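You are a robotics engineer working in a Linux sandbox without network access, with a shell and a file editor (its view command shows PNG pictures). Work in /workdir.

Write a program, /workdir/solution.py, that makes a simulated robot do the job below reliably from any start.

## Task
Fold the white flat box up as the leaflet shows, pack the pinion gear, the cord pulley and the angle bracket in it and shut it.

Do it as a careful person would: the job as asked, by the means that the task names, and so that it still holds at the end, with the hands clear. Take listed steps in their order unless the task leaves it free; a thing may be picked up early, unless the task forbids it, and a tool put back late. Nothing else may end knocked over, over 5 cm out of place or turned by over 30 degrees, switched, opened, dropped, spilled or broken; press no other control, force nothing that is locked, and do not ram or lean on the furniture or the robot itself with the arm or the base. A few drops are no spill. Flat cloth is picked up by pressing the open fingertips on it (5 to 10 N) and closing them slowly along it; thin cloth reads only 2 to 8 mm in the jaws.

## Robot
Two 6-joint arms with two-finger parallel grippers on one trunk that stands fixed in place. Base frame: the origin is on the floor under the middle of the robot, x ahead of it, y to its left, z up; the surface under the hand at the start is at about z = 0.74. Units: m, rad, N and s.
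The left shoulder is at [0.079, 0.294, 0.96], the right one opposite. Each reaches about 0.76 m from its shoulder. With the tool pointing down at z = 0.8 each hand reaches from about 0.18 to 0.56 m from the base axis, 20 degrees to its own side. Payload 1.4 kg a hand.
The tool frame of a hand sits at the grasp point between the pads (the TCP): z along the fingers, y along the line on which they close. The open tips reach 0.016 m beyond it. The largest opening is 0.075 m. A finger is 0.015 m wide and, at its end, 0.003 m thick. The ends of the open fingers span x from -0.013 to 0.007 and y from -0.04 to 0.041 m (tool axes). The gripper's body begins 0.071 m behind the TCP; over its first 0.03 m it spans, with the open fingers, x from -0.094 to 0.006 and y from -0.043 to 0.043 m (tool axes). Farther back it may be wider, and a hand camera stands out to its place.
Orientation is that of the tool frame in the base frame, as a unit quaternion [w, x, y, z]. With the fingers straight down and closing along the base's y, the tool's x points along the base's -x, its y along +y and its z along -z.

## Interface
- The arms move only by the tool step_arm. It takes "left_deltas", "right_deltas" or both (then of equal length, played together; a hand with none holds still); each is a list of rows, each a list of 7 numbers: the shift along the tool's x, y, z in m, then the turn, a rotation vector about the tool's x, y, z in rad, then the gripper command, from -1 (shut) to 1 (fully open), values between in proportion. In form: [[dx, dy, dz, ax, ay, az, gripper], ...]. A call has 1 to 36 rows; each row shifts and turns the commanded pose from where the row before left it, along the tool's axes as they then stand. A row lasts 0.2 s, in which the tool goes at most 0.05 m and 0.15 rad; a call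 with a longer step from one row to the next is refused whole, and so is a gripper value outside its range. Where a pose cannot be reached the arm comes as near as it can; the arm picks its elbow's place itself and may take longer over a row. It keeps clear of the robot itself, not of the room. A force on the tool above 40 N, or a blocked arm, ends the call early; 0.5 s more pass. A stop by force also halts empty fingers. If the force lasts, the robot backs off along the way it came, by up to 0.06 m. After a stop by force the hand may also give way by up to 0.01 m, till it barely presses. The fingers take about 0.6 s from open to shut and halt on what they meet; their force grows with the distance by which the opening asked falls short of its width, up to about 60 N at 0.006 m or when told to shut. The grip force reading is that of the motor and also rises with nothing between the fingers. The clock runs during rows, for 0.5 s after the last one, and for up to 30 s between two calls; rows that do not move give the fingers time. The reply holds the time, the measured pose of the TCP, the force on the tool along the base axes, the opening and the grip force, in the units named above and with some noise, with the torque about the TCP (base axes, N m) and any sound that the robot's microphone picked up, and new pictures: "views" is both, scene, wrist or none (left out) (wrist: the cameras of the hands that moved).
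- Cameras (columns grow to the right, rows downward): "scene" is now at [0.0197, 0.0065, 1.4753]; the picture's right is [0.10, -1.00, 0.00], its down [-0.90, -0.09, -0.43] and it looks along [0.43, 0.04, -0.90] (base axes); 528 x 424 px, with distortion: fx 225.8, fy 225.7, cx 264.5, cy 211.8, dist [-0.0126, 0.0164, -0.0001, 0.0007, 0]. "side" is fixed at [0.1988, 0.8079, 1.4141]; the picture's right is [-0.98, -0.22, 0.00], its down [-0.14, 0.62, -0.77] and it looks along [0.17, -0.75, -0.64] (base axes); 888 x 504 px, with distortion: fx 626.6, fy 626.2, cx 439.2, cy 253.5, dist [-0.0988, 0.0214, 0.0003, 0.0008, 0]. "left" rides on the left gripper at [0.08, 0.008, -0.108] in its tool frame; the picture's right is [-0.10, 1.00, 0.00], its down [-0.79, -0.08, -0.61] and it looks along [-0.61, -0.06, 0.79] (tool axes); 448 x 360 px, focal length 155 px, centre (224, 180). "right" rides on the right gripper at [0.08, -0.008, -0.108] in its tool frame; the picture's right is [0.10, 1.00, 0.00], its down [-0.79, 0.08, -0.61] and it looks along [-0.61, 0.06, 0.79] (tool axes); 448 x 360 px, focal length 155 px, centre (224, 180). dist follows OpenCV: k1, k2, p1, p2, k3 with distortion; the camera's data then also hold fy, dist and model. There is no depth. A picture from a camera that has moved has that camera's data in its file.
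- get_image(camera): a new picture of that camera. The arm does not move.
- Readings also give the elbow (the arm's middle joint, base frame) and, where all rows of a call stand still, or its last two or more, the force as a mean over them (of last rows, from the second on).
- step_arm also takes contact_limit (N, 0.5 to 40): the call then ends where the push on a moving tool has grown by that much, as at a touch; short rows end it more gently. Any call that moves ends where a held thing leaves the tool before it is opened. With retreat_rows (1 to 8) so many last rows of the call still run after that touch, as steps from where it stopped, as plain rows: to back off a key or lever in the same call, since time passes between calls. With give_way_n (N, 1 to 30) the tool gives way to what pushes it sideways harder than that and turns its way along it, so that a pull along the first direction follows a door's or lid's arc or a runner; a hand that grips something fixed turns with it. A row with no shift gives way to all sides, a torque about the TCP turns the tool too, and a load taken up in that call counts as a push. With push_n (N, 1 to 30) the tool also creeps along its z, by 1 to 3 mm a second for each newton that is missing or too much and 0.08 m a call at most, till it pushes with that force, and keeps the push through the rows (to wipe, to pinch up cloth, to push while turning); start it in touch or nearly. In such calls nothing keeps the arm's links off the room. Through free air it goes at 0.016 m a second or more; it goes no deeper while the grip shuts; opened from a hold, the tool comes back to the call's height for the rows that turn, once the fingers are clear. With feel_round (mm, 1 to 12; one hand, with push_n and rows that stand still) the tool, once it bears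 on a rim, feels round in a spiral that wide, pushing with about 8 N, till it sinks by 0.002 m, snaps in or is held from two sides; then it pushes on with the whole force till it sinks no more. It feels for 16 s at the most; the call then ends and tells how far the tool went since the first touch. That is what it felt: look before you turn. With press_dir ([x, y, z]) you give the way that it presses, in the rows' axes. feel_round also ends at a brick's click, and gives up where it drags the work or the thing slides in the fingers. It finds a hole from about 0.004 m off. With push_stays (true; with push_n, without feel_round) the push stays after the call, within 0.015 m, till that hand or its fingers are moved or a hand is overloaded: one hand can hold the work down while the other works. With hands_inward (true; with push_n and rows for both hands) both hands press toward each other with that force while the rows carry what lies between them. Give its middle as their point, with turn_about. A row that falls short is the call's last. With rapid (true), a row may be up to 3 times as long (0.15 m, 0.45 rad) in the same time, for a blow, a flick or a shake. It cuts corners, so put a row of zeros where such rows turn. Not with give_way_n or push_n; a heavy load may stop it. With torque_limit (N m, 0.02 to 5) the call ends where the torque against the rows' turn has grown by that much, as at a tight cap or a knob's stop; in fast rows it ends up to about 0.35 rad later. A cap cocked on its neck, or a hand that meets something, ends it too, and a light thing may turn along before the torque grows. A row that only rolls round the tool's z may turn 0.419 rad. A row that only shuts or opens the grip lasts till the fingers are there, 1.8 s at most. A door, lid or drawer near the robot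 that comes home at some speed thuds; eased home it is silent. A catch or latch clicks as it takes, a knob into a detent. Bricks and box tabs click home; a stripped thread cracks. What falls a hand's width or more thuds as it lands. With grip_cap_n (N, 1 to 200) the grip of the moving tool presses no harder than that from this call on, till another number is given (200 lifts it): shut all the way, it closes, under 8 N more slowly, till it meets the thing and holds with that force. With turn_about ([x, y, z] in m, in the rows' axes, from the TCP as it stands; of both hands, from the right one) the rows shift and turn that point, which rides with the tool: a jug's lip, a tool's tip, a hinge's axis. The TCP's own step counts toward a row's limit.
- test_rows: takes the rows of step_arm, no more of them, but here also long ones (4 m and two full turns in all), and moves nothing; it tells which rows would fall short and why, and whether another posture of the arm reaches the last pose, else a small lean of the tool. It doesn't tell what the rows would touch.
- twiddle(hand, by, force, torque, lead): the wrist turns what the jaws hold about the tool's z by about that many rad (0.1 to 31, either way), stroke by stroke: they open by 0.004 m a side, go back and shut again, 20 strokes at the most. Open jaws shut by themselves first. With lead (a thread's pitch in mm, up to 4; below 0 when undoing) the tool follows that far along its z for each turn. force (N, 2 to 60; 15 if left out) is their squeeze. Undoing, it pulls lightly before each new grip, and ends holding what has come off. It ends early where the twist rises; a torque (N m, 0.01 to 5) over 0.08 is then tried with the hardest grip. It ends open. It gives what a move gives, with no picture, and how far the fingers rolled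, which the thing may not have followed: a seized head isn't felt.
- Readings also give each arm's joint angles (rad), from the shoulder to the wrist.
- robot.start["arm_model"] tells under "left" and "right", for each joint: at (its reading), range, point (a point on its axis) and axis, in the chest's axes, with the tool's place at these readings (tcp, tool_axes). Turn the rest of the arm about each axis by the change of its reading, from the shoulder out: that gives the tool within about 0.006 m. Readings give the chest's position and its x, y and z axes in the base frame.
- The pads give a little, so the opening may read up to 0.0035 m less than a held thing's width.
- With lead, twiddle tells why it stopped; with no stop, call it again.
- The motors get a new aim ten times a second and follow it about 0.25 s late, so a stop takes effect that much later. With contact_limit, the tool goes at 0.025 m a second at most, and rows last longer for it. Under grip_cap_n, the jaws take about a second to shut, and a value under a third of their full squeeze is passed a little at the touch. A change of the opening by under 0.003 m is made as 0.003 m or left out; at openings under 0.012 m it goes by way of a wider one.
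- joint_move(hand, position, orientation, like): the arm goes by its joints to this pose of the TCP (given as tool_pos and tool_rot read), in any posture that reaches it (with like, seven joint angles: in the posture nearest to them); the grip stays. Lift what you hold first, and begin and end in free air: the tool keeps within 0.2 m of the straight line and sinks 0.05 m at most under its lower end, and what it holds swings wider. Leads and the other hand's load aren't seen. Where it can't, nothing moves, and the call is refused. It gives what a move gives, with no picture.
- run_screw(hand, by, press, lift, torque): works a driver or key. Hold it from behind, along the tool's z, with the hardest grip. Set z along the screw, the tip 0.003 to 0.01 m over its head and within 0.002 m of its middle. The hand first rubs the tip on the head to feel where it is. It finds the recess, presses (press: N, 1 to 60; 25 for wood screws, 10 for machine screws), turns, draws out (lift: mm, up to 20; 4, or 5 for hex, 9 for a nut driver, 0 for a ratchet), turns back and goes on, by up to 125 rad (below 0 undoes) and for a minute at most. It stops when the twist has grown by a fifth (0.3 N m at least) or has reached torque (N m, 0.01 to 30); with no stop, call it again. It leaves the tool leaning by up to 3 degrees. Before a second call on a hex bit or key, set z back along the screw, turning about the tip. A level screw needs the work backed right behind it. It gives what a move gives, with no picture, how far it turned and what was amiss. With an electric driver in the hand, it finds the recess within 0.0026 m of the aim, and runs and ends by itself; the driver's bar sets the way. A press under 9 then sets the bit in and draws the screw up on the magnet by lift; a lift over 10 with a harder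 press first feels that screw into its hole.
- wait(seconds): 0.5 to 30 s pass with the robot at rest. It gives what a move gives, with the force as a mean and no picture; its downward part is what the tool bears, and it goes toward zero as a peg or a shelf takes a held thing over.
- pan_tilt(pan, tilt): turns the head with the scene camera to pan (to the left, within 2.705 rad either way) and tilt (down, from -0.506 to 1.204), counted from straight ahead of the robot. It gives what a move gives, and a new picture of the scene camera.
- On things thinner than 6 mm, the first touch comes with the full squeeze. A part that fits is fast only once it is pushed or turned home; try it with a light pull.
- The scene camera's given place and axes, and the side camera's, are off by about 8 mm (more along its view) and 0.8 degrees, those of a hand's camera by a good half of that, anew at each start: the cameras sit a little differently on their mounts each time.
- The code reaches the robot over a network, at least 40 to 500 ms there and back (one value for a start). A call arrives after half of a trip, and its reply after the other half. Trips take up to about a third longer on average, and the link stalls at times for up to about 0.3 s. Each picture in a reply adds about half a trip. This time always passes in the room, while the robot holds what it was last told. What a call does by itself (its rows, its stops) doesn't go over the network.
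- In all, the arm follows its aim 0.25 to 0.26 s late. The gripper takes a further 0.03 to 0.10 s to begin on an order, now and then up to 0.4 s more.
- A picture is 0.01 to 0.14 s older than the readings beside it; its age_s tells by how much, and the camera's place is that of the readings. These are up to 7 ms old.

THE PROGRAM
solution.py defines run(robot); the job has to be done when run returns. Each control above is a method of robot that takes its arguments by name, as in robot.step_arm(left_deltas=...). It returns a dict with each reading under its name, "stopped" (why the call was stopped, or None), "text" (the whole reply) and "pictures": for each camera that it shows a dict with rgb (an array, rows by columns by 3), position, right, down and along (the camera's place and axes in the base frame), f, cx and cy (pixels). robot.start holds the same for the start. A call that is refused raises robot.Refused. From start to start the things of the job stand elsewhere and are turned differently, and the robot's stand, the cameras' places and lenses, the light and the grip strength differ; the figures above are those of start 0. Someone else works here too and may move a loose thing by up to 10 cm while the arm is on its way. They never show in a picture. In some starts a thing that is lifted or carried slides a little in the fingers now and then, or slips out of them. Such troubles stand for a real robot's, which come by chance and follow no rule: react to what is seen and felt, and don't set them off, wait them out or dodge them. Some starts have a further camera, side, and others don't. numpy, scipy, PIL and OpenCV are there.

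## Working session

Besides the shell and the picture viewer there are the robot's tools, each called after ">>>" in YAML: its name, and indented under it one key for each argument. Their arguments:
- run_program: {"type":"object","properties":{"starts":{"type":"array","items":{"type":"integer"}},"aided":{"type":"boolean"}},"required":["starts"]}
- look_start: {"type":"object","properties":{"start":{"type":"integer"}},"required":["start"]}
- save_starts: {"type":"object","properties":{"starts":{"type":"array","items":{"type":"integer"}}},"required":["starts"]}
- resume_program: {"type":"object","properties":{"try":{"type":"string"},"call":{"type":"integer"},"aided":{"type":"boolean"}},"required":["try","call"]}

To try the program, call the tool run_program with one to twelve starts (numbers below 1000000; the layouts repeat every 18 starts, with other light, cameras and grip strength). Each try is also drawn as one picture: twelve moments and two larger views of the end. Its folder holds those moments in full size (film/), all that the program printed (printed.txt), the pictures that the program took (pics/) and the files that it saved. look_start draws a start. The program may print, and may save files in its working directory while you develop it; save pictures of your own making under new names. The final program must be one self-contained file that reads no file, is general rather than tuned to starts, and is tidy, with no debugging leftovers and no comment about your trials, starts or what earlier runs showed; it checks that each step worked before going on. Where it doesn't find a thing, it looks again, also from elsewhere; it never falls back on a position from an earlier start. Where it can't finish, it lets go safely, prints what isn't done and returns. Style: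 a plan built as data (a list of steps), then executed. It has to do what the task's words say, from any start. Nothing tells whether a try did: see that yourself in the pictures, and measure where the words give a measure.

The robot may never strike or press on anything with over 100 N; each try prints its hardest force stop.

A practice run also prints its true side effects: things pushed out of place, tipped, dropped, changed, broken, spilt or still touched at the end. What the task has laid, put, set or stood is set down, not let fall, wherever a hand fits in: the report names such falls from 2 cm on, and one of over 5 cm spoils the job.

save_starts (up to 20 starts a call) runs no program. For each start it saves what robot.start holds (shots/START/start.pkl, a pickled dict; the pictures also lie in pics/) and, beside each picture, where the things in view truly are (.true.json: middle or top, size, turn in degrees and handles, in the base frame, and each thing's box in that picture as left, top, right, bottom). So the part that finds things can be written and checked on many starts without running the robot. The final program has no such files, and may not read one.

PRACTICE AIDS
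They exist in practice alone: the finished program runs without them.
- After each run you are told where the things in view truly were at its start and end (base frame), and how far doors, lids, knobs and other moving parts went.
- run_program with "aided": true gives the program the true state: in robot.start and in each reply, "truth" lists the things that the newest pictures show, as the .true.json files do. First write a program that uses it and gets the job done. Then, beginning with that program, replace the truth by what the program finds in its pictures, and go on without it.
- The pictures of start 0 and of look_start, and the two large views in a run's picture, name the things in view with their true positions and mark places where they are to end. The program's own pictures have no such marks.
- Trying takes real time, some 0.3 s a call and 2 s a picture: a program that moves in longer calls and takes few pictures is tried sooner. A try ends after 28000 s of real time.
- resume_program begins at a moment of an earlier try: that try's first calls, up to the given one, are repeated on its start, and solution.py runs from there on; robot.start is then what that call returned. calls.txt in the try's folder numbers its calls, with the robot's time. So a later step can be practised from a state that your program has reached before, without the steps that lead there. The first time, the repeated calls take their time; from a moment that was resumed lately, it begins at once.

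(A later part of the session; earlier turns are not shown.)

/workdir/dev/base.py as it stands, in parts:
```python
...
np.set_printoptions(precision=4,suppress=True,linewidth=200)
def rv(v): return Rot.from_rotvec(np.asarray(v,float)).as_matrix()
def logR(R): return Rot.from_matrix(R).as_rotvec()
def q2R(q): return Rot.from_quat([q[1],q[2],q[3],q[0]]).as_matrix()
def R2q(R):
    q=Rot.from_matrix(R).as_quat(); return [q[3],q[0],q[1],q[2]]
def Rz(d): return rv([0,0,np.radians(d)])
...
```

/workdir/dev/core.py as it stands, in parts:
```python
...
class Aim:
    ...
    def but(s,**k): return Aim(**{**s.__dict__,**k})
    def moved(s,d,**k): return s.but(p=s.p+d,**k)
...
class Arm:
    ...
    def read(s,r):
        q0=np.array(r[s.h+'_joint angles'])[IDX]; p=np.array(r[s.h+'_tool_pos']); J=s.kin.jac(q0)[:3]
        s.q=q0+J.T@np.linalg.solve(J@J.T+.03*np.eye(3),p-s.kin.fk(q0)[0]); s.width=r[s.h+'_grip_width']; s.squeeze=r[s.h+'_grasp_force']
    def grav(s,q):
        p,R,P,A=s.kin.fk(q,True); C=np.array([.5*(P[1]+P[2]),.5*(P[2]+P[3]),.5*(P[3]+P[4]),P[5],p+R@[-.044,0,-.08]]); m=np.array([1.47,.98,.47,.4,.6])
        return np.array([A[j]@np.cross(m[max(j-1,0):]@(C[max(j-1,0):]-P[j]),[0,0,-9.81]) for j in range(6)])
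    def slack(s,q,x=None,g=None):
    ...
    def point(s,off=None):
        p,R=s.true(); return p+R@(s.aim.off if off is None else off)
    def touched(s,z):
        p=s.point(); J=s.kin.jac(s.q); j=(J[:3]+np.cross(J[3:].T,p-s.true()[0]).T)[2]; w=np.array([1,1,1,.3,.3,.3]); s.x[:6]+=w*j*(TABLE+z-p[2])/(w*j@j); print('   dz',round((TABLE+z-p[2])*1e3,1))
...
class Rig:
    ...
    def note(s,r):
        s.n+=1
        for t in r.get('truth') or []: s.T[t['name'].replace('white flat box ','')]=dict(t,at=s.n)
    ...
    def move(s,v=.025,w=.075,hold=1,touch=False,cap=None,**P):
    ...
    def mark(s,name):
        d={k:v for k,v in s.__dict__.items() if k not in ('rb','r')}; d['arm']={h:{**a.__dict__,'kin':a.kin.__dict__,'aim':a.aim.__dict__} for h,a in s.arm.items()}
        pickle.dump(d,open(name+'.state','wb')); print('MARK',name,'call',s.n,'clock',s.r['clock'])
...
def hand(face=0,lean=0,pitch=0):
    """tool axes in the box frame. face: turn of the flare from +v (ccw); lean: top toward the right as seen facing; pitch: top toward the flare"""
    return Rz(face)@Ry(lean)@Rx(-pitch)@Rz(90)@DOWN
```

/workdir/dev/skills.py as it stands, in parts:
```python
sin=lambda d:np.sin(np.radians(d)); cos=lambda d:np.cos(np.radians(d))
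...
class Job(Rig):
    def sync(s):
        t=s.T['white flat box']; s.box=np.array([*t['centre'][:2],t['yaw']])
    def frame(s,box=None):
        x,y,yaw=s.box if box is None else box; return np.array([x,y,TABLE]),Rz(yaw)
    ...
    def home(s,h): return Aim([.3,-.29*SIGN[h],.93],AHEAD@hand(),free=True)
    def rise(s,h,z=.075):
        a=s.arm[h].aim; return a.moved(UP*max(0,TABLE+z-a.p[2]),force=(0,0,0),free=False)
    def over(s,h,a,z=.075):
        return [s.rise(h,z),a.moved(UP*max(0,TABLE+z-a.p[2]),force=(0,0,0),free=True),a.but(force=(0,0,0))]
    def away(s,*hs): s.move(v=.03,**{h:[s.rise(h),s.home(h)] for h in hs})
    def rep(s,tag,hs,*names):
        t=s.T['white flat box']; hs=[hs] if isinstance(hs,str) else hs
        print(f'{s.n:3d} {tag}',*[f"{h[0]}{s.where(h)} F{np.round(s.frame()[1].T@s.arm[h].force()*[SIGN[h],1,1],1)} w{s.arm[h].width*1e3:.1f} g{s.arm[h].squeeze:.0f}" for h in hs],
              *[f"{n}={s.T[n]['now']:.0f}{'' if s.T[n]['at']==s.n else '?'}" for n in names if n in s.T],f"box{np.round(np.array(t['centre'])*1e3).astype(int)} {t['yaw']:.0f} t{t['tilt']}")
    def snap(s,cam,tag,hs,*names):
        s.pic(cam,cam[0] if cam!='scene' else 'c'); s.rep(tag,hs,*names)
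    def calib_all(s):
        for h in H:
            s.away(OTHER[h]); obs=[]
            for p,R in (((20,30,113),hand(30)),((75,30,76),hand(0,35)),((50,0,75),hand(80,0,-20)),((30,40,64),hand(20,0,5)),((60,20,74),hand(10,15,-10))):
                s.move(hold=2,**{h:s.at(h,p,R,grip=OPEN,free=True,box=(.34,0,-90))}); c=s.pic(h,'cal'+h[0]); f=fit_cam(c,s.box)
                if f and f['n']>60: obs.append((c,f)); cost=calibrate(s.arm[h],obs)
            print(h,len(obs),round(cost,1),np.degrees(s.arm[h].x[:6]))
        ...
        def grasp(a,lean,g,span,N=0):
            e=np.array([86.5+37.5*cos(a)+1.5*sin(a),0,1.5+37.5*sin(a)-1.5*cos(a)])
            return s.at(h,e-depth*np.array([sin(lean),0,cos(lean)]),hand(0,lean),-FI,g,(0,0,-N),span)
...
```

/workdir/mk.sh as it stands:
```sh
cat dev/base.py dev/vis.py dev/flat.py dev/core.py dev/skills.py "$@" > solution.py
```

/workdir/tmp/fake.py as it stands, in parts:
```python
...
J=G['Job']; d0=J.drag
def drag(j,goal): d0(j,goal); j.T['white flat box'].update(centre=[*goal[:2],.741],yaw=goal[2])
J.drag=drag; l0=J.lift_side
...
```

```bash
cd /workdir
python3 - <<'E'
s=open('dev/base.py').read()
s=s.replace("def rv(v): return Rot.from_rotvec(np.asarray(v,float)).as_matrix()\n","""import math
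def rv(v):
    x,y,z=map(float,v); t=math.sqrt(x*x+y*y+z*z)
    if t<1e-12: return np.eye(3)
    x,y,z,c,n=x/t,y/t,z/t,math.cos(t),math.sin(t); k=1-c
    return np.array([[c+x*x*k,x*y*k-z*n,x*z*k+y*n],[x*y*k+z*n,c+y*y*k,y*z*k-x*n],[x*z*k-y*n,y*z*k+x*n,c+z*z*k]])
def cross(a,b):
    a,b=np.asarray(a).T,np.asarray(b).T
    return np.array([a[1]*b[2]-a[2]*b[1],a[2]*b[0]-a[0]*b[2],a[0]*b[1]-a[1]*b[0]]).T
""").replace("def logR(R): return Rot.from_matrix(R).as_rotvec()","""def logR(R):
    w=np.array([R[2,1]-R[1,2],R[0,2]-R[2,0],R[1,0]-R[0,1]])/2; n=math.sqrt(w@w); c=(R[0,0]+R[1,1]+R[2,2]-1)/2
    return Rot.from_matrix(R).as_rotvec() if c<-.9 else w*(math.atan2(n,c)/n if n>1e-9 else 1)""").replace("np.cross(","cross(")
open('dev/base.py','w').write(s)
s=open('dev/core.py').read().replace("np.cross(","cross(")
open('dev/core.py','w').write(s)
s=open('dev/skills.py').read()
i=s.index("    def drag(")
s=s[:i]+'''    def follow(s,hs,tol=.003,n=3,most=7):
        for i in range(n):
            e={h:(s.arm[h].aim.p-s.arm[h].point())*[1,1,0] for h in hs}
            if max(map(np.linalg.norm,e.values()))<tol: break
            P={}
            for h in hs:
                a=s.arm[h].aim; f=a.force+170*e[h]; f[:2]*=min(1,most/np.linalg.norm(f[:2])); P[h]=a.but(force=f,free=False)
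            s.move(touch=True,**P)
    def drag(s,goal):
        goal=np.array(goal,float); spot=lambda h,box,z=3,**k:s.at(h,(105,0,z),Rz((-90-box[2])*SIGN[h])@hand(0,20),grip=0,box=box,**k)
        s.move(**{h:s.over(h,spot(h,s.box,12)) for h in H}); s.move(touch=True,**{h:spot(h,s.box,force=(0,0,-7)) for h in H})
        way={}
        for h in H:
            s.arm[h].touched(.003); A=[spot(h,s.box+(goal-s.box)*t,force=(0,0,-4)) for t in np.linspace(0,1,5)]; d=A[-1].p-A[0].p; d/=np.linalg.norm(d)+.003
            way[h]=[a.but(force=a.force+2.2*d) for a in A]
        s.move(v=.014,touch=True,**way); s.rep('drag',H); s.follow(H); s.rep('drag',H)
        s.move(touch=True,hold=0,**{h:[s.arm[h].aim.but(force=(0,0,-3)),s.rise(h),s.home(h)] for h in H})
    def bite(s,h,u,a0,w):
        n=h+' side'; at=lambda lean,grip,span,N,z=3:s.at(h,(u,-30,z),hand(0,lean),FI,grip,(0,0,-N),span)
        g0=(86.5+37.5*cos(a0)-u)*1e-3; g=min(OPEN,g0+.011); lean=np.degrees(.003/g0)+.7 if a0<5 else 0
        s.move(touch=True,**{h:s.over(h,at(lean,g,g,0,9),.04)+[at(lean,g,g,20)]}); s.arm[h].touched(.003); s.rep('press',h)
        s.move(touch=True,cap=18,hold=3,**{h:at(lean,0,g0,20)})
        s.move(touch=True,w=w,hold=0,**{h:at(-33,0,g0-.006,20)}); s.rep('lifted',h,n); g=min(OPEN,g0+.008)
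        s.move(touch=True,cap=200,w=.12,**{h:[at(-33,g,g,8),at(-15,g,g,0,35)]}); s.snap(h,'rest',h,n); s.sync()
    def lift_side(s,h):
        for i in range(4):
            a=s.T[h+' side']['now']
            if a<5: s.bite(h,74,0,.12)
            elif a<24: s.bite(h,55,a,.055)
    def wall(s,h,a,grip=0,N=3,box=None,v=-15,r=21): return s.at(h,(86.5+r*cos(a),v,1.5+r*sin(a)),hand(0,90-a),0,grip,(0,0,-N),box=box)
    def stand_side(s,h):
        n=h+' side'; a0=s.T[n]['now']; lean=max(15,min(40,70-a0)); edge=lambda a:np.array([86.5+37.5*cos(a)+1.5*sin(a),-15,1.5+37.5*sin(a)-1.5*cos(a)])
        depth=min(20,(edge(a0)[2]-4)/cos(lean)); back=depth*np.array([sin(lean),0,cos(lean)]); g=.034; R=hand(0,lean); tip=edge(a0)-back
        s.move(**{h:[s.at(h,tip+[14,0,35],R,-FI,g,free=True),s.at(h,tip+[12,0,1],R,-FI,g)]}); s.rep('under',h,n)
        gap=lambda a:.003+depth*1e-3*np.tan(np.radians(90-lean-a)); grasp=lambda a,g,N=0:s.at(h,edge(a)-back,R,-FI,g,(0,0,-N),gap(a))
        s.move(v=.007,touch=True,hold=2,**{h:[s.at(h,tip+[-1,0,0],R,-FI,g),grasp(a0,gap(a0)+.002)]+[grasp(a,gap(a)-.004,2) for a in np.linspace(a0,90-lean,3)[1:]]}); s.rep('shut',h,n)
        box=np.array(PLACE); r=37.5-depth
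        s.move(touch=True,w=.12,**{h:[s.wall(h,a,box=s.box+(box-s.box)*t,r=r) for a,t in ((75,.3),(95,.7),(114,1),(72,1))]+[s.wall(h,72,.04,0,box,r=r)]}); s.rep('rest',h,n); s.sync()
        o=OTHER[h]; s.move(v=.03,**{h:[s.rise(h,.06),s.home(h)]})
        s.move(**{o:s.over(o,s.wall(h,90,.05,0,r=20).moved(s.frame()[1]@[.008*SIGN[h],0,0]),.06)}); s.snap(o,'far',o,n)
        s.move(touch=True,w=.12,**{o:[s.wall(h,90,0,2),None]+[s.wall(h,a,box=box) for a in (110,130,147)]}); s.rep('over',o,n)
        s.move(touch=True,w=.13,**{o:[s.wall(h,a,box=box) for a in (120,92)]+[s.wall(h,92,.04,0,box),s.wall(h,92,.04,0,box,r=65)]}); s.snap(o,'stood',o,n,h+' front ear'); s.sync()
    def press(s,h,p,N,R=None,push=(0,0)):
        return s.at(h,(*p,3),hand(20,25) if R is None else R,grip=0,force=(*push,-N))
    def ear(s,h,end):
        n=f"{h} {'back' if end>0 else 'front'} ear"
        def at(a,F=0,z=20,gap=0,r=27):
            e=np.array([-sin(a),end*cos(a),0]); t=np.array([-cos(a),-end*sin(a),0]); back=8+4*cos(a)**2*(a<90)+gap
            return s.at(h,np.array([87.5,59.5*end,z])+r*e-back*t,hand(90,0,-24+18*max(0,a-60)/85),grip=0,force=F*t)
        s.move(**{h:s.over(h,at(-8,gap=6),.06)})
        s.move(touch=True,v=.008,**{h:[at(a,min(2,.5+a/15)) for a in (0,20,40,60,80,100,120,142)]}); s.rep('ear',h,n,h+' side'); print('      lag',np.round(1e3*s.frame()[1].T@(s.arm[h].aim.p-s.arm[h].point()),1))
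        s.move(touch=True,v=.012,**{h:[at(110,.5),at(85,0,gap=3),at(85,0,60,gap=3)]}); s.snap(h,'ear',h,n,h+' side')
    def ears(s,h):
        o=OTHER[h]; s.move(touch=True,**{o:s.over(o,s.press(o,(48,0),0).moved(.008*UP))+[s.press(o,(48,0),11)],h:[s.rise(h),s.at(h,(110,-60,75),hand(90,0,-24),grip=0,free=True)]}); s.sync()
        s.ear(h,-1); s.ear(h,1); s.away(*H); s.sync()
FI=1 if (hand()@[0,1,0])[0]<0 else -1
PLACE=(.345,0,-90)
'''
s=s.replace("s.away(OTHER[h]); obs=[]","obs=[]").replace("s.move(hold=2,**{h:s.at(h,p,R,grip=OPEN,free=True,box=(.34,0,-90))})","s.move(hold=2,**{h:s.at(h,p,R,grip=OPEN,free=True,box=(.34,0,-90)),OTHER[h]:s.home(OTHER[h])})")
open('dev/skills.py','w').write(s)
E
cat > tmp/e1.py <<'E'
def run(robot):
    s=Job(robot); s.note(robot.start); s.n=0; s.sync(); s.calib_all(); s.mark('cal')
    s.drag(PLACE); s.snap('scene','dragged',()); s.sync(); s.mark('placed')
    for h in ('right','left'):
        s.lift_side(h)
        if s.T[h+' side']['now']<20: return
        s.stand_side(h); s.mark(h)
    s.away('right'); s.snap('scene','sides',(),'left side','right side'); s.mark('sides')
    for h in ('right','left'): s.ears(h)
    s.snap('scene','ears',(),'left side','right side'); s.mark('ears')
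E
sh mk.sh tmp/e1.py; time python3 tmp/fake.py 7
```

```text
Traceback (most recent call last):
  File "/workdir/tmp/fake.py", line 33, in <module>
    G["run"](fk); print('fake ok',round(fk.t),'s')
    ~~~~~~~~^^^^
  File "<string>", line 363, in run
  File "<string>", line 352, in ears
  File "<string>", line 284, in away
  File "<string>", line 219, in move
  File "/workdir/tmp/fake.py", line 14, in step_arm
    assert np.linalg.norm(row[:3])<=.05 and np.linalg.norm(row[3:6])<=.15,row
           ^^^^^^^^^^^^^^^^^^^^^^^^^^^^^^^^^^^^^^^^^^^^^^^^^^^^^^^^^^^^^^
AssertionError: [-0.014273382047226462, -0.026435016183774033, -0.044530494220819165, 0.060020619598166465, -0.04075004755020342, 0.011290592637680192, -1.0]

real	0m1.292s
user	0m1.252s
sys	0m0.124s
```

```bash
cd /workdir && ls && cat mk.sh && wc -l dev/*.py tmp/e1.py tmp/fake.py
```

```text
dev
mk.sh
pics
runs
shots
solution.py
start0
tmp
cat dev/base.py dev/vis.py dev/flat.py dev/core.py dev/skills.py "$@" > solution.py
  145 dev/arm.py
   48 dev/base.py
  151 dev/core.py
   45 dev/flat.py
   52 dev/mot.py
   16 dev/sheet.py
   90 dev/skills.py
   20 dev/vis.py
   10 tmp/e1.py
   33 tmp/fake.py
  610 total
```

```bash
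cd /workdir && cat dev/base.py dev/vis.py dev/flat.py
```

```text
import numpy as np, cv2, pickle, time, os
from scipy.spatial.transform import Rotation as Rot
np.set_printoptions(precision=4,suppress=True,linewidth=200)
import math
def rv(v):
    x,y,z=map(float,v); t=math.sqrt(x*x+y*y+z*z)
    if t<1e-12: return np.eye(3)
    x,y,z,c,n=x/t,y/t,z/t,math.cos(t),math.sin(t); k=1-c
    return np.array([[c+x*x*k,x*y*k-z*n,x*z*k+y*n],[x*y*k+z*n,c+y*y*k,y*z*k-x*n],[x*z*k-y*n,y*z*k+x*n,c+z*z*k]])
def cross(a,b):
    a,b=np.asarray(a).T,np.asarray(b).T
    return np.array([a[1]*b[2]-a[2]*b[1],a[2]*b[0]-a[0]*b[2],a[0]*b[1]-a[1]*b[0]]).T
def logR(R):
    w=np.array([R[2,1]-R[1,2],R[0,2]-R[2,0],R[1,0]-R[0,1]])/2; n=math.sqrt(w@w); c=(R[0,0]+R[1,1]+R[2,2]-1)/2
    return Rot.from_matrix(R).as_rotvec() if c<-.9 else w*(math.atan2(n,c)/n if n>1e-9 else 1)
def q2R(q): return Rot.from_quat([q[1],q[2],q[3],q[0]]).as_matrix()
def R2q(R):
    q=Rot.from_matrix(R).as_quat(); return [q[3],q[0],q[1],q[2]]
def Rz(d): return rv([0,0,np.radians(d)])
def Rx(d): return rv([np.radians(d),0,0])
def Ry(d): return rv([0,np.radians(d),0])
DOWN=np.diag([-1.,1,-1])
IDX=[0,1,3,4,5,6]
class Kin:
    def __init__(s,m,chest=(0,0,.96)):
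        s.at=np.array(m['at'])[IDX]; s.rng=np.array(m['range'])[IDX]
        s.pt=np.array(m['point'])[IDX]+chest; s.ax=np.array(m['axis'])[IDX]; s.ax/=np.linalg.norm(s.ax,axis=1)[:,None]
        s.tcp=np.array(m['tcp'])+chest; s.R=Rot.from_matrix(np.array(m['tool_axes']).T).as_matrix()
    def fk(s,q,full=False):
        R=np.eye(3); t=np.zeros(3); P=[];A=[]
        for i in range(6):
            P.append(R@s.pt[i]+t); A.append(R@s.ax[i])
            Ri=rv(s.ax[i]*(q[i]-s.at[i])); t=t+R@(s.pt[i]-Ri@s.pt[i]); R=R@Ri
        p=R@s.tcp+t; Rt=R@s.R
        if full: return p,Rt,np.array(P),np.array(A)
        return p,Rt
    def jac(s,q):
        p,R,P,A=s.fk(q,True); return np.vstack([cross(A,p-P).T,A.T])
    def ik(s,p,R,q0=None,lim=True):
        q=np.array(s.at if q0 is None else q0,float)
        for it in range(80):
            pp,RR,P,A=s.fk(q,True); e=np.r_[p-pp,.2*logR(R@RR.T)]
            if np.linalg.norm(e)<1e-5: break
            J=np.vstack([cross(A,pp-P).T,.2*A.T])
            dq=np.linalg.solve(J.T@J+1e-5*np.eye(6),J.T@e); dq*=min(1,.4/np.abs(dq).max())
            q=q+dq
            if lim: q=np.clip(q,s.rng[:,0],s.rng[:,1])
        return q,np.linalg.norm(e)
def proj(c,P):
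    P=np.atleast_2d(P)-c['position']; x=P@c['right']; y=P@c['down']; z=P@c['along']; x=x/z; y=y/z
    if 'dist' in c:
        k1,k2,p1,p2,k3=c['dist']; r2=x*x+y*y; d=1+k1*r2+k2*r2*r2+k3*r2**3
        x,y=x*d+2*p1*x*y+p2*(r2+2*x*x),y*d+p1*(r2+2*y*y)+2*p2*x*y
    return np.c_[c['f']*x+c['cx'],c.get('fy',c['f'])*y+c['cy']]
def rect(c,O,U,V,ur,vr,res):
    us=np.arange(ur[0],ur[1],res); vs=np.arange(vr[0],vr[1],res)
    P=O+us[None,:,None]*U+vs[:,None,None]*V
    m=proj(c,P.reshape(-1,3)).reshape(len(vs),len(us),2).astype(np.float32)-.5
    return cv2.remap(np.ascontiguousarray(c['rgb'][...,::-1]),m[...,0],m[...,1],cv2.INTER_CUBIC)
def grid(im,ur,vr,res,step=.01):
    ov=im.copy()
    for u in np.arange(np.ceil(ur[0]/step),ur[1]/step):
        x=int(round((u*step-ur[0])/res)); cv2.line(ov,(x,0),(x,im.shape[0]),(0,0,255) if u==0 else (255,200,0),1)
        if u%2==0: cv2.putText(im,str(int(round(u*step*1000))),(x+1,12),0,.4,(0,255,255),1);cv2.putText(ov,str(int(round(u*step*1000))),(x+1,12),0,.4,(0,255,255),1)
    for v in np.arange(np.ceil(vr[0]/step),vr[1]/step):
        y=int(round((v*step-vr[0])/res)); cv2.line(ov,(0,y),(im.shape[1],y),(0,0,255) if v==0 else (255,200,0),1)
        if v%2==0: cv2.putText(im,str(int(round(v*step*1000))),(1,y-1),0,.4,(0,255,255),1);cv2.putText(ov,str(int(round(v*step*1000))),(1,y-1),0,.4,(0,255,255),1)
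    return cv2.addWeighted(im,.7,ov,.3,0)
HALF=np.array([(0,244.5),(66,244.5),(78,216),(83,216),(83,208),(111,197.5),(111,139),(104.5,125.5),(95,113.5),(83,107),(83,100),(87,100),(90,105),(112,105),(121.5,86),(121.5,59.5),(124,59.5),(124,-59.5),(121.5,-59.5),(121.5,-86),(112,-105),(90,-105),(87,-100),(83.5,-100),(83.5,-106.5),(81,-140),(65,-140),(64,-143),(31,-143),(30,-140),(0,-140)])*1e-3
OUT=np.vstack([HALF[:-1],(HALF*[-1,1])[::-1][:-1]])
def samples(poly,step=.004,sign=1):
    P=[];N=[]
    for a,b in zip(poly,np.roll(poly,-1,0)):
        L=np.linalg.norm(b-a)
        if L<.009: continue
        t=(b-a)/L; k=max(1,int((L-.004)/step))
        for s in (np.arange(k)+.5)/k: P.append(a+t*(.002+s*(L-.004))); N.append(sign*np.array([-t[1],t[0]]))
    return np.array(P),np.array(N)
SP,SN=samples(OUT)
def cam_T(c): return np.array(c['position'],float),Rot.from_matrix(np.c_[c['right'],c['down'],c['along']]).as_matrix()
def with_T(c,p,R): return dict(c,position=p,right=R[:,0],down=R[:,1],along=R[:,2])
def fit_cam(c,box,ranges=(25,16,10,6,4,3,3),ztop=.743):
    """camera pose from the flat blank at box=(x,y,yaw)"""
    Rb=Rz(box[2]); P=np.c_[SP,np.zeros(len(SP))]@Rb.T+[box[0],box[1],ztop]; N=np.c_[SN,np.zeros(len(SN))]@Rb.T
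    T=np.cross(N,[0,0,1.]); g=cv2.GaussianBlur(c['rgb'][...,2].astype(np.float32),(0,0),.6); h,w=g.shape
    p,R=cam_T(c); p0,R0=p,R; mid=P.mean(0)
    for rg in ranges:
        cc=with_T(c,p,R); x=proj(cc,P); t=proj(cc,P+1e-3*T)-x; t/=np.linalg.norm(t,axis=1)[:,None]; n=np.c_[-t[:,1],t[:,0]]; n*=np.sign(((proj(cc,P+1e-3*N)-x)*n).sum(1))[:,None]
        s=np.arange(-rg-2,rg+2.01,.5); X=(x[:,None]+s[None,:,None]*n[:,None]-.5).astype(np.float32)
        I=cv2.remap(g,X[...,0],X[...,1],cv2.INTER_LINEAR,borderValue=np.nan)
        D=(I[:,:-2]-I[:,2:])[:,3:-3]; out=I[:,8:]; inn=I[:,:-8]; white=np.nanpercentile(I[:,:4],70)
        D=np.nan_to_num(D*(inn>.65*white)*(out>.22*white)*(out<.8*inn)); k=np.clip(D.argmax(1),1,D.shape[1]-2); i=np.arange(len(k))
        a,b,d=D[i,k-1],D[i,k],D[i,k+1]; ok=(b>.06*white)&(a>0)&(d>0)&(b>=a)&(b>=d)&((P-p)@R[:,2]>.03)
        off=s[4:-4][k]+.25*(a-d)/np.minimum(a-2*b+d,-1e-6); tg=x+off[:,None]*n
        if ok.sum()<20: return None
        def res(v): return ((proj(with_T(c,p+v[:3],rv(v[3:])@R),P[ok])-tg[ok])*n[ok]).sum(1)
        for it in range(4):
            r=res(np.zeros(6)); J=np.array([(res(np.eye(6)[j]*1e-5)-r)/1e-5 for j in range(6)]).T
            W=1/(1+(r/max(.5,rg/5))**2); Pr=np.diag([1/.01**2]*3+[1/.06**2]*3)*(rg/3)**2*.3
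            A=J.T@(W[:,None]*J)+Pr; v=-np.linalg.solve(A,J.T@(W*r)+Pr@np.r_[p-p0,logR(R@R0.T)]); p=p+v[:3]; R=rv(v[3:])@R
    return dict(p=p,R=R,rms=np.sqrt((W*r*r).sum()/W.sum()),n=int((abs(r)<1).sum()),P=P[ok][abs(r)<1.2],tg=tg[ok][abs(r)<1.2],nrm=n[ok][abs(r)<1.2],A=A)
def find_tip(rgb,guess):
    x0,y0=int(guess[0])-16,int(guess[1])-14
    g=cv2.resize(rgb[y0:y0+36,x0:x0+32].max(2).astype(np.float32),None,fx=4,fy=4,interpolation=cv2.INTER_CUBIC)
    dark=np.percentile(g[-24:],15); bg=np.median(g[:16])
    for it in range(2):
        m=(g<(dark+bg)/2).astype(np.uint8); n,lab=cv2.connectedComponents(m); row=lab[-1][lab[-1]>0]
        if not len(row) or bg<dark+30: return None
        m=lab==np.bincount(row).argmax(); ys,xs=np.nonzero(m); top=ys.min()
        if top<12: return None
        x=xs[ys<top+8].mean(); bg=np.median(g[top-12:top-6,max(0,int(x)-8):int(x)+8])
    if np.ptp(xs[ys<top+8])>28: return None
    return np.array([x0+(x+.5)/4,y0+top/4])
```

```bash
cd /workdir && cat dev/core.py
```

```text
from scipy.optimize import least_squares
from dataclasses import dataclass, field, replace
H=('left','right'); SIGN={'left':-1,'right':1}; OTHER={'left':'right','right':'left'}
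MOUNT={'left':(np.array([.08,.008,-.108]),rv([-0.4975,-0.548,1.6016])),'right':(np.array([.08,-.008,-.108]),rv([-0.5335,-0.4835,1.4152]))}
TIPS=np.array([[.005,-.0391,.0165],[.005,.0391,.0165]]); TIP=np.array([0,0,.0165]); UP=np.array([0,0,1.]); OPEN=.075
KP=np.array([80,80,80,10,10,10.]); FLEX=np.radians([0,.07,.1,.8,1.,0]); TABLE=.74; GIVE=.55*FLEX
class Trouble(Exception): pass
class Aim:
    """where a point of the tool (off, tool axes) is to be, with the tool's axes, the opening and the force to exert"""
    def __init__(s,p,R,off=TIP,grip=None,force=(0,0,0),free=False):
        s.p,s.R,s.off,s.grip,s.force,s.free=np.array(p,float),R,np.array(off,float),grip,np.array(force,float),free
    def but(s,**k): return Aim(**{**s.__dict__,**k})
    def moved(s,d,**k): return s.but(p=s.p+d,**k)
    @property
    def tcp(s): return s.p-s.R@s.off
    def toward(s,o,t):
        p0=s.tcp+s.R@o.off if not np.allclose(s.off[[0,2]],o.off[[0,2]]) or s.off[1]*o.off[1]<=0 else None
        a=s if p0 is None else s.but(p=p0,off=o.off); mix=lambda x,y:x+(y-x)*t
        return Aim(mix(a.p,o.p),s.R@rv(logR(s.R.T@o.R)*t),mix(a.off,o.off),o.grip if o.grip<=0 else mix(s.grip,o.grip),mix(s.force,o.force))
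class Arm:
    def __init__(s,h,model,r):
        s.h=h; s.kin=Kin(model); s.x=np.zeros(18); s.fr=np.c_[np.radians([.25,.95,.65,.55,.55,.45]),np.zeros(6)]
        s.P=np.array([np.diag([(.3*d)**2,(.4*d)**2]) for d in s.fr[:,0]]); s.read(r); s.reset(OPEN)
    def reset(s,grip):
        s.qc=s.q.copy(); s.qd=s.q.copy(); s.cmd=s.kin.fk(s.q); s.side=np.zeros(6); p,R=s.pose(s.q); s.aim=Aim(p+R@TIP,R,grip=grip)
    def read(s,r):
        q0=np.array(r[s.h+'_joint angles'])[IDX]; p=np.array(r[s.h+'_tool_pos']); J=s.kin.jac(q0)[:3]
        s.q=q0+J.T@np.linalg.solve(J@J.T+.03*np.eye(3),p-s.kin.fk(q0)[0]); s.width=r[s.h+'_grip_width']; s.squeeze=r[s.h+'_grasp_force']
    def grav(s,q):
        p,R,P,A=s.kin.fk(q,True); C=np.array([.5*(P[1]+P[2]),.5*(P[2]+P[3]),.5*(P[3]+P[4]),P[5],p+R@[-.044,0,-.08]]); m=np.array([1.47,.98,.47,.4,.6])
        return np.array([A[j]@cross(m[max(j-1,0):]@(C[max(j-1,0):]-P[j]),[0,0,-9.81]) for j in range(6)])
    def slack(s,q,x=None,g=None):
        x=s.x if x is None else x
        return x[:6]+(FLEX+x[12:18])*(s.grav(q) if g is None else g)
    def pose(s,q): return s.kin.fk(q+s.slack(q))
    def load(s):
        e=s.qc-s.q-s.fr[:,1]; return KP*(e-np.clip(e,-s.fr[:,0],s.fr[:,0]))
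    def true(s): return s.kin.fk(s.q+s.slack(s.q)-GIVE*s.load())
    def point(s,off=None):
        p,R=s.true(); return p+R@(s.aim.off if off is None else off)
    def touched(s,z):
        p=s.point(); J=s.kin.jac(s.q); j=(J[:3]+cross(J[3:].T,p-s.true()[0]).T)[2]; w=np.array([1,1,1,.3,.3,.3]); s.x[:6]+=w*j*(TABLE+z-p[2])/(w*j@j); print('   dz',round((TABLE+z-p[2])*1e3,1))
    def force(s):
        J=s.kin.jac(s.q); J=J[:3]+cross(J[3:].T,s.kin.fk(s.q)[1]@s.aim.off).T; w=1/(KP*s.fr[:,0])
        return np.linalg.lstsq(J.T*w[:,None],w*KP*(s.qc-s.q-s.fr[:,1]),rcond=None)[0]
    def camera(s,q,x=None,g=None):
        x=s.x if x is None else x; p,R=s.kin.fk(q+s.slack(q,x,g)); m=MOUNT[s.h]
        return p+R@(m[0]+x[6:9]),R@rv(x[9:12])@m[1]
    def solve(s,a,q0=None):
        if q0 is None:
            d=a.tcp-s.kin.pt[0]; q0=np.array([np.arctan2(d[1],d[0])*np.sign(s.kin.ax[0,2]),.6,1.3,1.,1.57,0])
            R=s.kin.fk(q0)[1]; q0[5]=np.clip(np.sign(s.kin.fk(q0,True)[3][5]@R[:,2])*logR(R.T@a.R)[2],-2,2)
        q,e=s.kin.ik(a.tcp,a.R,q0+s.slack(q0),lim=False); q=q-s.slack(q-s.x[:6])
        return q,(min((q-s.kin.rng[:,0]).min(),(s.kin.rng[:,1]-q).min()) if e<1e-3 else -1)
    def row(s,q,a):
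        tau=s.kin.jac(q).T@np.r_[a.force,cross(a.R@a.off,a.force)]; q=q+GIVE*tau; s.aim=a
        s.side=np.clip(s.side+(q-s.qd)/np.radians(.08),-1,1); s.qd=q
        s.qc=q+s.side*s.fr[:,0]+s.fr[:,1]+tau/KP; p,R=s.kin.fk(s.qc); p0,R0=s.cmd; s.cmd=(p,R)
        return [*map(float,R0.T@(p-p0)),*map(float,logR(R0.T@R)),float(np.clip(a.grip/.0375-1,-1,1))]
    def learn(s,q_before):
        moved=s.q-q_before; far=np.linalg.norm(moved)
        for j in range(6):
            s.P[j]+=np.diag([.03,.1])*s.fr[j,0]**2*min(1,.15+far)
            h=np.array([s.side[j],1]); e=s.qd[j]-s.q[j]
            if abs(s.side[j])<.9 or (abs(moved[j])<.001 and e*s.side[j]<0): continue
            k=s.P[j]@h/(h@s.P[j]@h+(.15*s.fr[j,0])**2); s.fr[j]+=k*e; s.P[j]-=np.outer(k,h@s.P[j]); s.fr[j,0]=np.clip(s.fr[j,0],.002,.04)
class Rig:
    def __init__(s,robot):
        s.rb=robot; s.r=robot.start; s.arm={h:Arm(h,robot.start['arm_model'][h],s.r) for h in H}; s.n=0; s.T={}
    def note(s,r):
        s.n+=1
        for t in r.get('truth') or []: s.T[t['name'].replace('white flat box ','')]=dict(t,at=s.n)
    def plan(s,P,v,w):
        """the rows' aims and joint angles for lists of aims, one list a hand"""
        out={h:[] for h in P}; cur={h:(s.arm[h].aim,s.arm[h].qd) for h in P}
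        for i in range(max(map(len,P.values()))):
            nxt={}; k=1
            for h in P:
                A=s.arm[h]; a,q=cur[h]; b=P[h][i] if i<len(P[h]) and P[h][i] else a.but(free=False); b=b.but(grip=a.grip) if b.grip is None else b; qb=None
                if b.free:
                    qb,m=A.solve(b)
                    if m<.04: raise Trouble(f'{h} hand cannot reach {b.p} {qb} {m}')
                    F=[A.kin.fk(q+(qb-q)*t) for t in np.linspace(0,1,7)]
                    k=max(k,*(6*max(np.linalg.norm(f[0]-g[0])/.04,np.linalg.norm(logR(f[1].T@g[1]))/.125) for f,g in zip(F,F[1:])))
                else: k=max(k,np.linalg.norm(b.tcp-a.tcp)/v,np.linalg.norm(logR(a.R.T@b.R))/w,np.linalg.norm((b.force-a.force)*[1,1,.4])/1.5)
                nxt[h]=(b,qb)
            k=int(np.ceil(k-1e-6))
            for h in P:
                A=s.arm[h]; a,q=q0=cur[h]; b,qb=nxt[h]
                for t in np.arange(1,k+1)/k:
                    c=a.toward(b,t)
                    if b.free: q=q0[1]+(qb-q0[1])*t
                    else:
                        q,m=A.solve(c,q)
                        if m<.04: raise Trouble(f'{h} hand cannot reach {c.p} {q} {m}')
                    out[h].append((q,c))
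                cur[h]=(b,q)
        return out
    def move(s,v=.025,w=.075,hold=1,touch=False,cap=None,**P):
        P={h:a if isinstance(a,list) else [a] for h,a in P.items()}; seq=s.plan(P,v,w); N=len(next(iter(seq.values()))); size=36-hold
        for i in range(0,N,size):
            kw={'grip_cap_n':cap} if cap else {}; before={h:s.arm[h].q for h in P}
            for h in P:
                rows=[s.arm[h].row(*x) for x in seq[h][i:i+size]]
                kw[h+'_deltas']=rows+[[0.]*6+[rows[-1][6]]]*(hold if i+size>=N else 0)
            r=s.r=s.rb.step_arm(**kw); s.note(r)
            extra=[l for l in r['text'].split('\n') if not l.startswith(('clock','left_','right_','chest','head','left joints','right joints','truth','stops so'))]
            if extra: print('   !!',s.n,[e[:190] for e in extra])
            for h in H: s.arm[h].read(r)
            cut=[h for h in P if r['stopped'] or 'commanded pose is now' in r['text'] and h+' hand' in r['text']]
            for h in P:
                A=s.arm[h]
                if h in cut: A.reset(A.aim.grip)
                elif not touch and not A.aim.force.any(): A.learn(before[h])
            if cut: return False
        return True
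    def settle(s,*hs,tol=.001,n=3):
        for i in range(n):
            todo=[h for h in hs if np.linalg.norm(s.arm[h].point()-s.arm[h].aim.p)>tol]
            if not todo: break
            for h in todo:
                A=s.arm[h]; q,_=A.solve(A.aim,A.qd); e=q-A.q; big=abs(e)*np.maximum(np.linalg.norm(A.kin.jac(q)[:3],axis=0),.05)>tol/3
                A.side=np.where(big,np.sign(e),A.side); A.qd=q
            s.move(**{h:None for h in todo})
    def pic(s,cam,name=None):
        r=s.rb.get_image(camera=cam); s.note(r); c=r['pictures'][cam]
        if cam in H: A=s.arm[cam]; c=with_T(c,*A.camera(A.q)); c['q']=A.q; c['load']=A.load()
        if name: pickle.dump(dict(pic=c,cam=cam,T=s.T,n=s.n,arms={h:(*s.arm[h].true(),s.arm[h].width) for h in H}),open(f'{s.n:03d}_{name}.pkl','wb'))
        return c
    def mark(s,name):
        d={k:v for k,v in s.__dict__.items() if k not in ('rb','r')}; d['arm']={h:{**a.__dict__,'kin':a.kin.__dict__,'aim':a.aim.__dict__} for h,a in s.arm.items()}
        pickle.dump(d,open(name+'.state','wb')); print('MARK',name,'call',s.n,'clock',s.r['clock'])
def restore(robot,fn,cls=None):
    cls=cls or Rig; b=cls.__new__(cls); b.__dict__=pickle.load(open(fn,'rb')); b.rb=robot; b.r=robot.start
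    for h,d in b.arm.items():
        a=Arm.__new__(Arm); a.__dict__=d; k=Kin.__new__(Kin); k.__dict__=d['kin']; a.kin=k; a.aim=Aim(**d['aim']); b.arm[h]=a
    return b
def calibrate(A,obs):
    c0=obs[0][0]; m=MOUNT[A.h]; gs=proj(with_T(c0,*m),TIPS)
    T=[[find_tip(c['rgb'],g) for g in gs] for c,f in obs]; T=np.median([t for t in T if t[0] is not None and t[1] is not None],0)
    G=[A.grav(c['q']) for c,f in obs]; W=[np.linalg.inv(np.linalg.cholesky(np.linalg.inv(f['A'])*.25+np.diag([.0005]*3+[.002]*3)**2)) for c,f in obs]
    def res(x):
        r=[]
        for (c,f),g,w in zip(obs,G,W):
            p,R=A.camera(c['q'],x,g); r+=list(w@np.r_[p-f['p'],logR(R@f['R'].T)])
        r+=list(((proj(with_T(c0,m[0]+x[6:9],rv(x[9:12])@m[1]),TIPS)-T)/.25).ravel())
        return np.r_[r,x/np.r_[.015,.015,.015,.045,.045,.045,[.004]*3,[.01]*3,np.radians([.01,.04,.05,.3,.5,.01])]]
    o=least_squares(res,A.x,x_scale=.01,loss='soft_l1'); A.x=o.x; p,R=A.pose(A.qd); A.aim=A.aim.but(p=p+R@A.aim.off,R=R); return o.cost
def hand(face=0,lean=0,pitch=0):
    """tool axes in the box frame. face: turn of the flare from +v (ccw); lean: top toward the right as seen facing; pitch: top toward the flare"""
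    return Rz(face)@Ry(lean)@Rx(-pitch)@Rz(90)@DOWN
```

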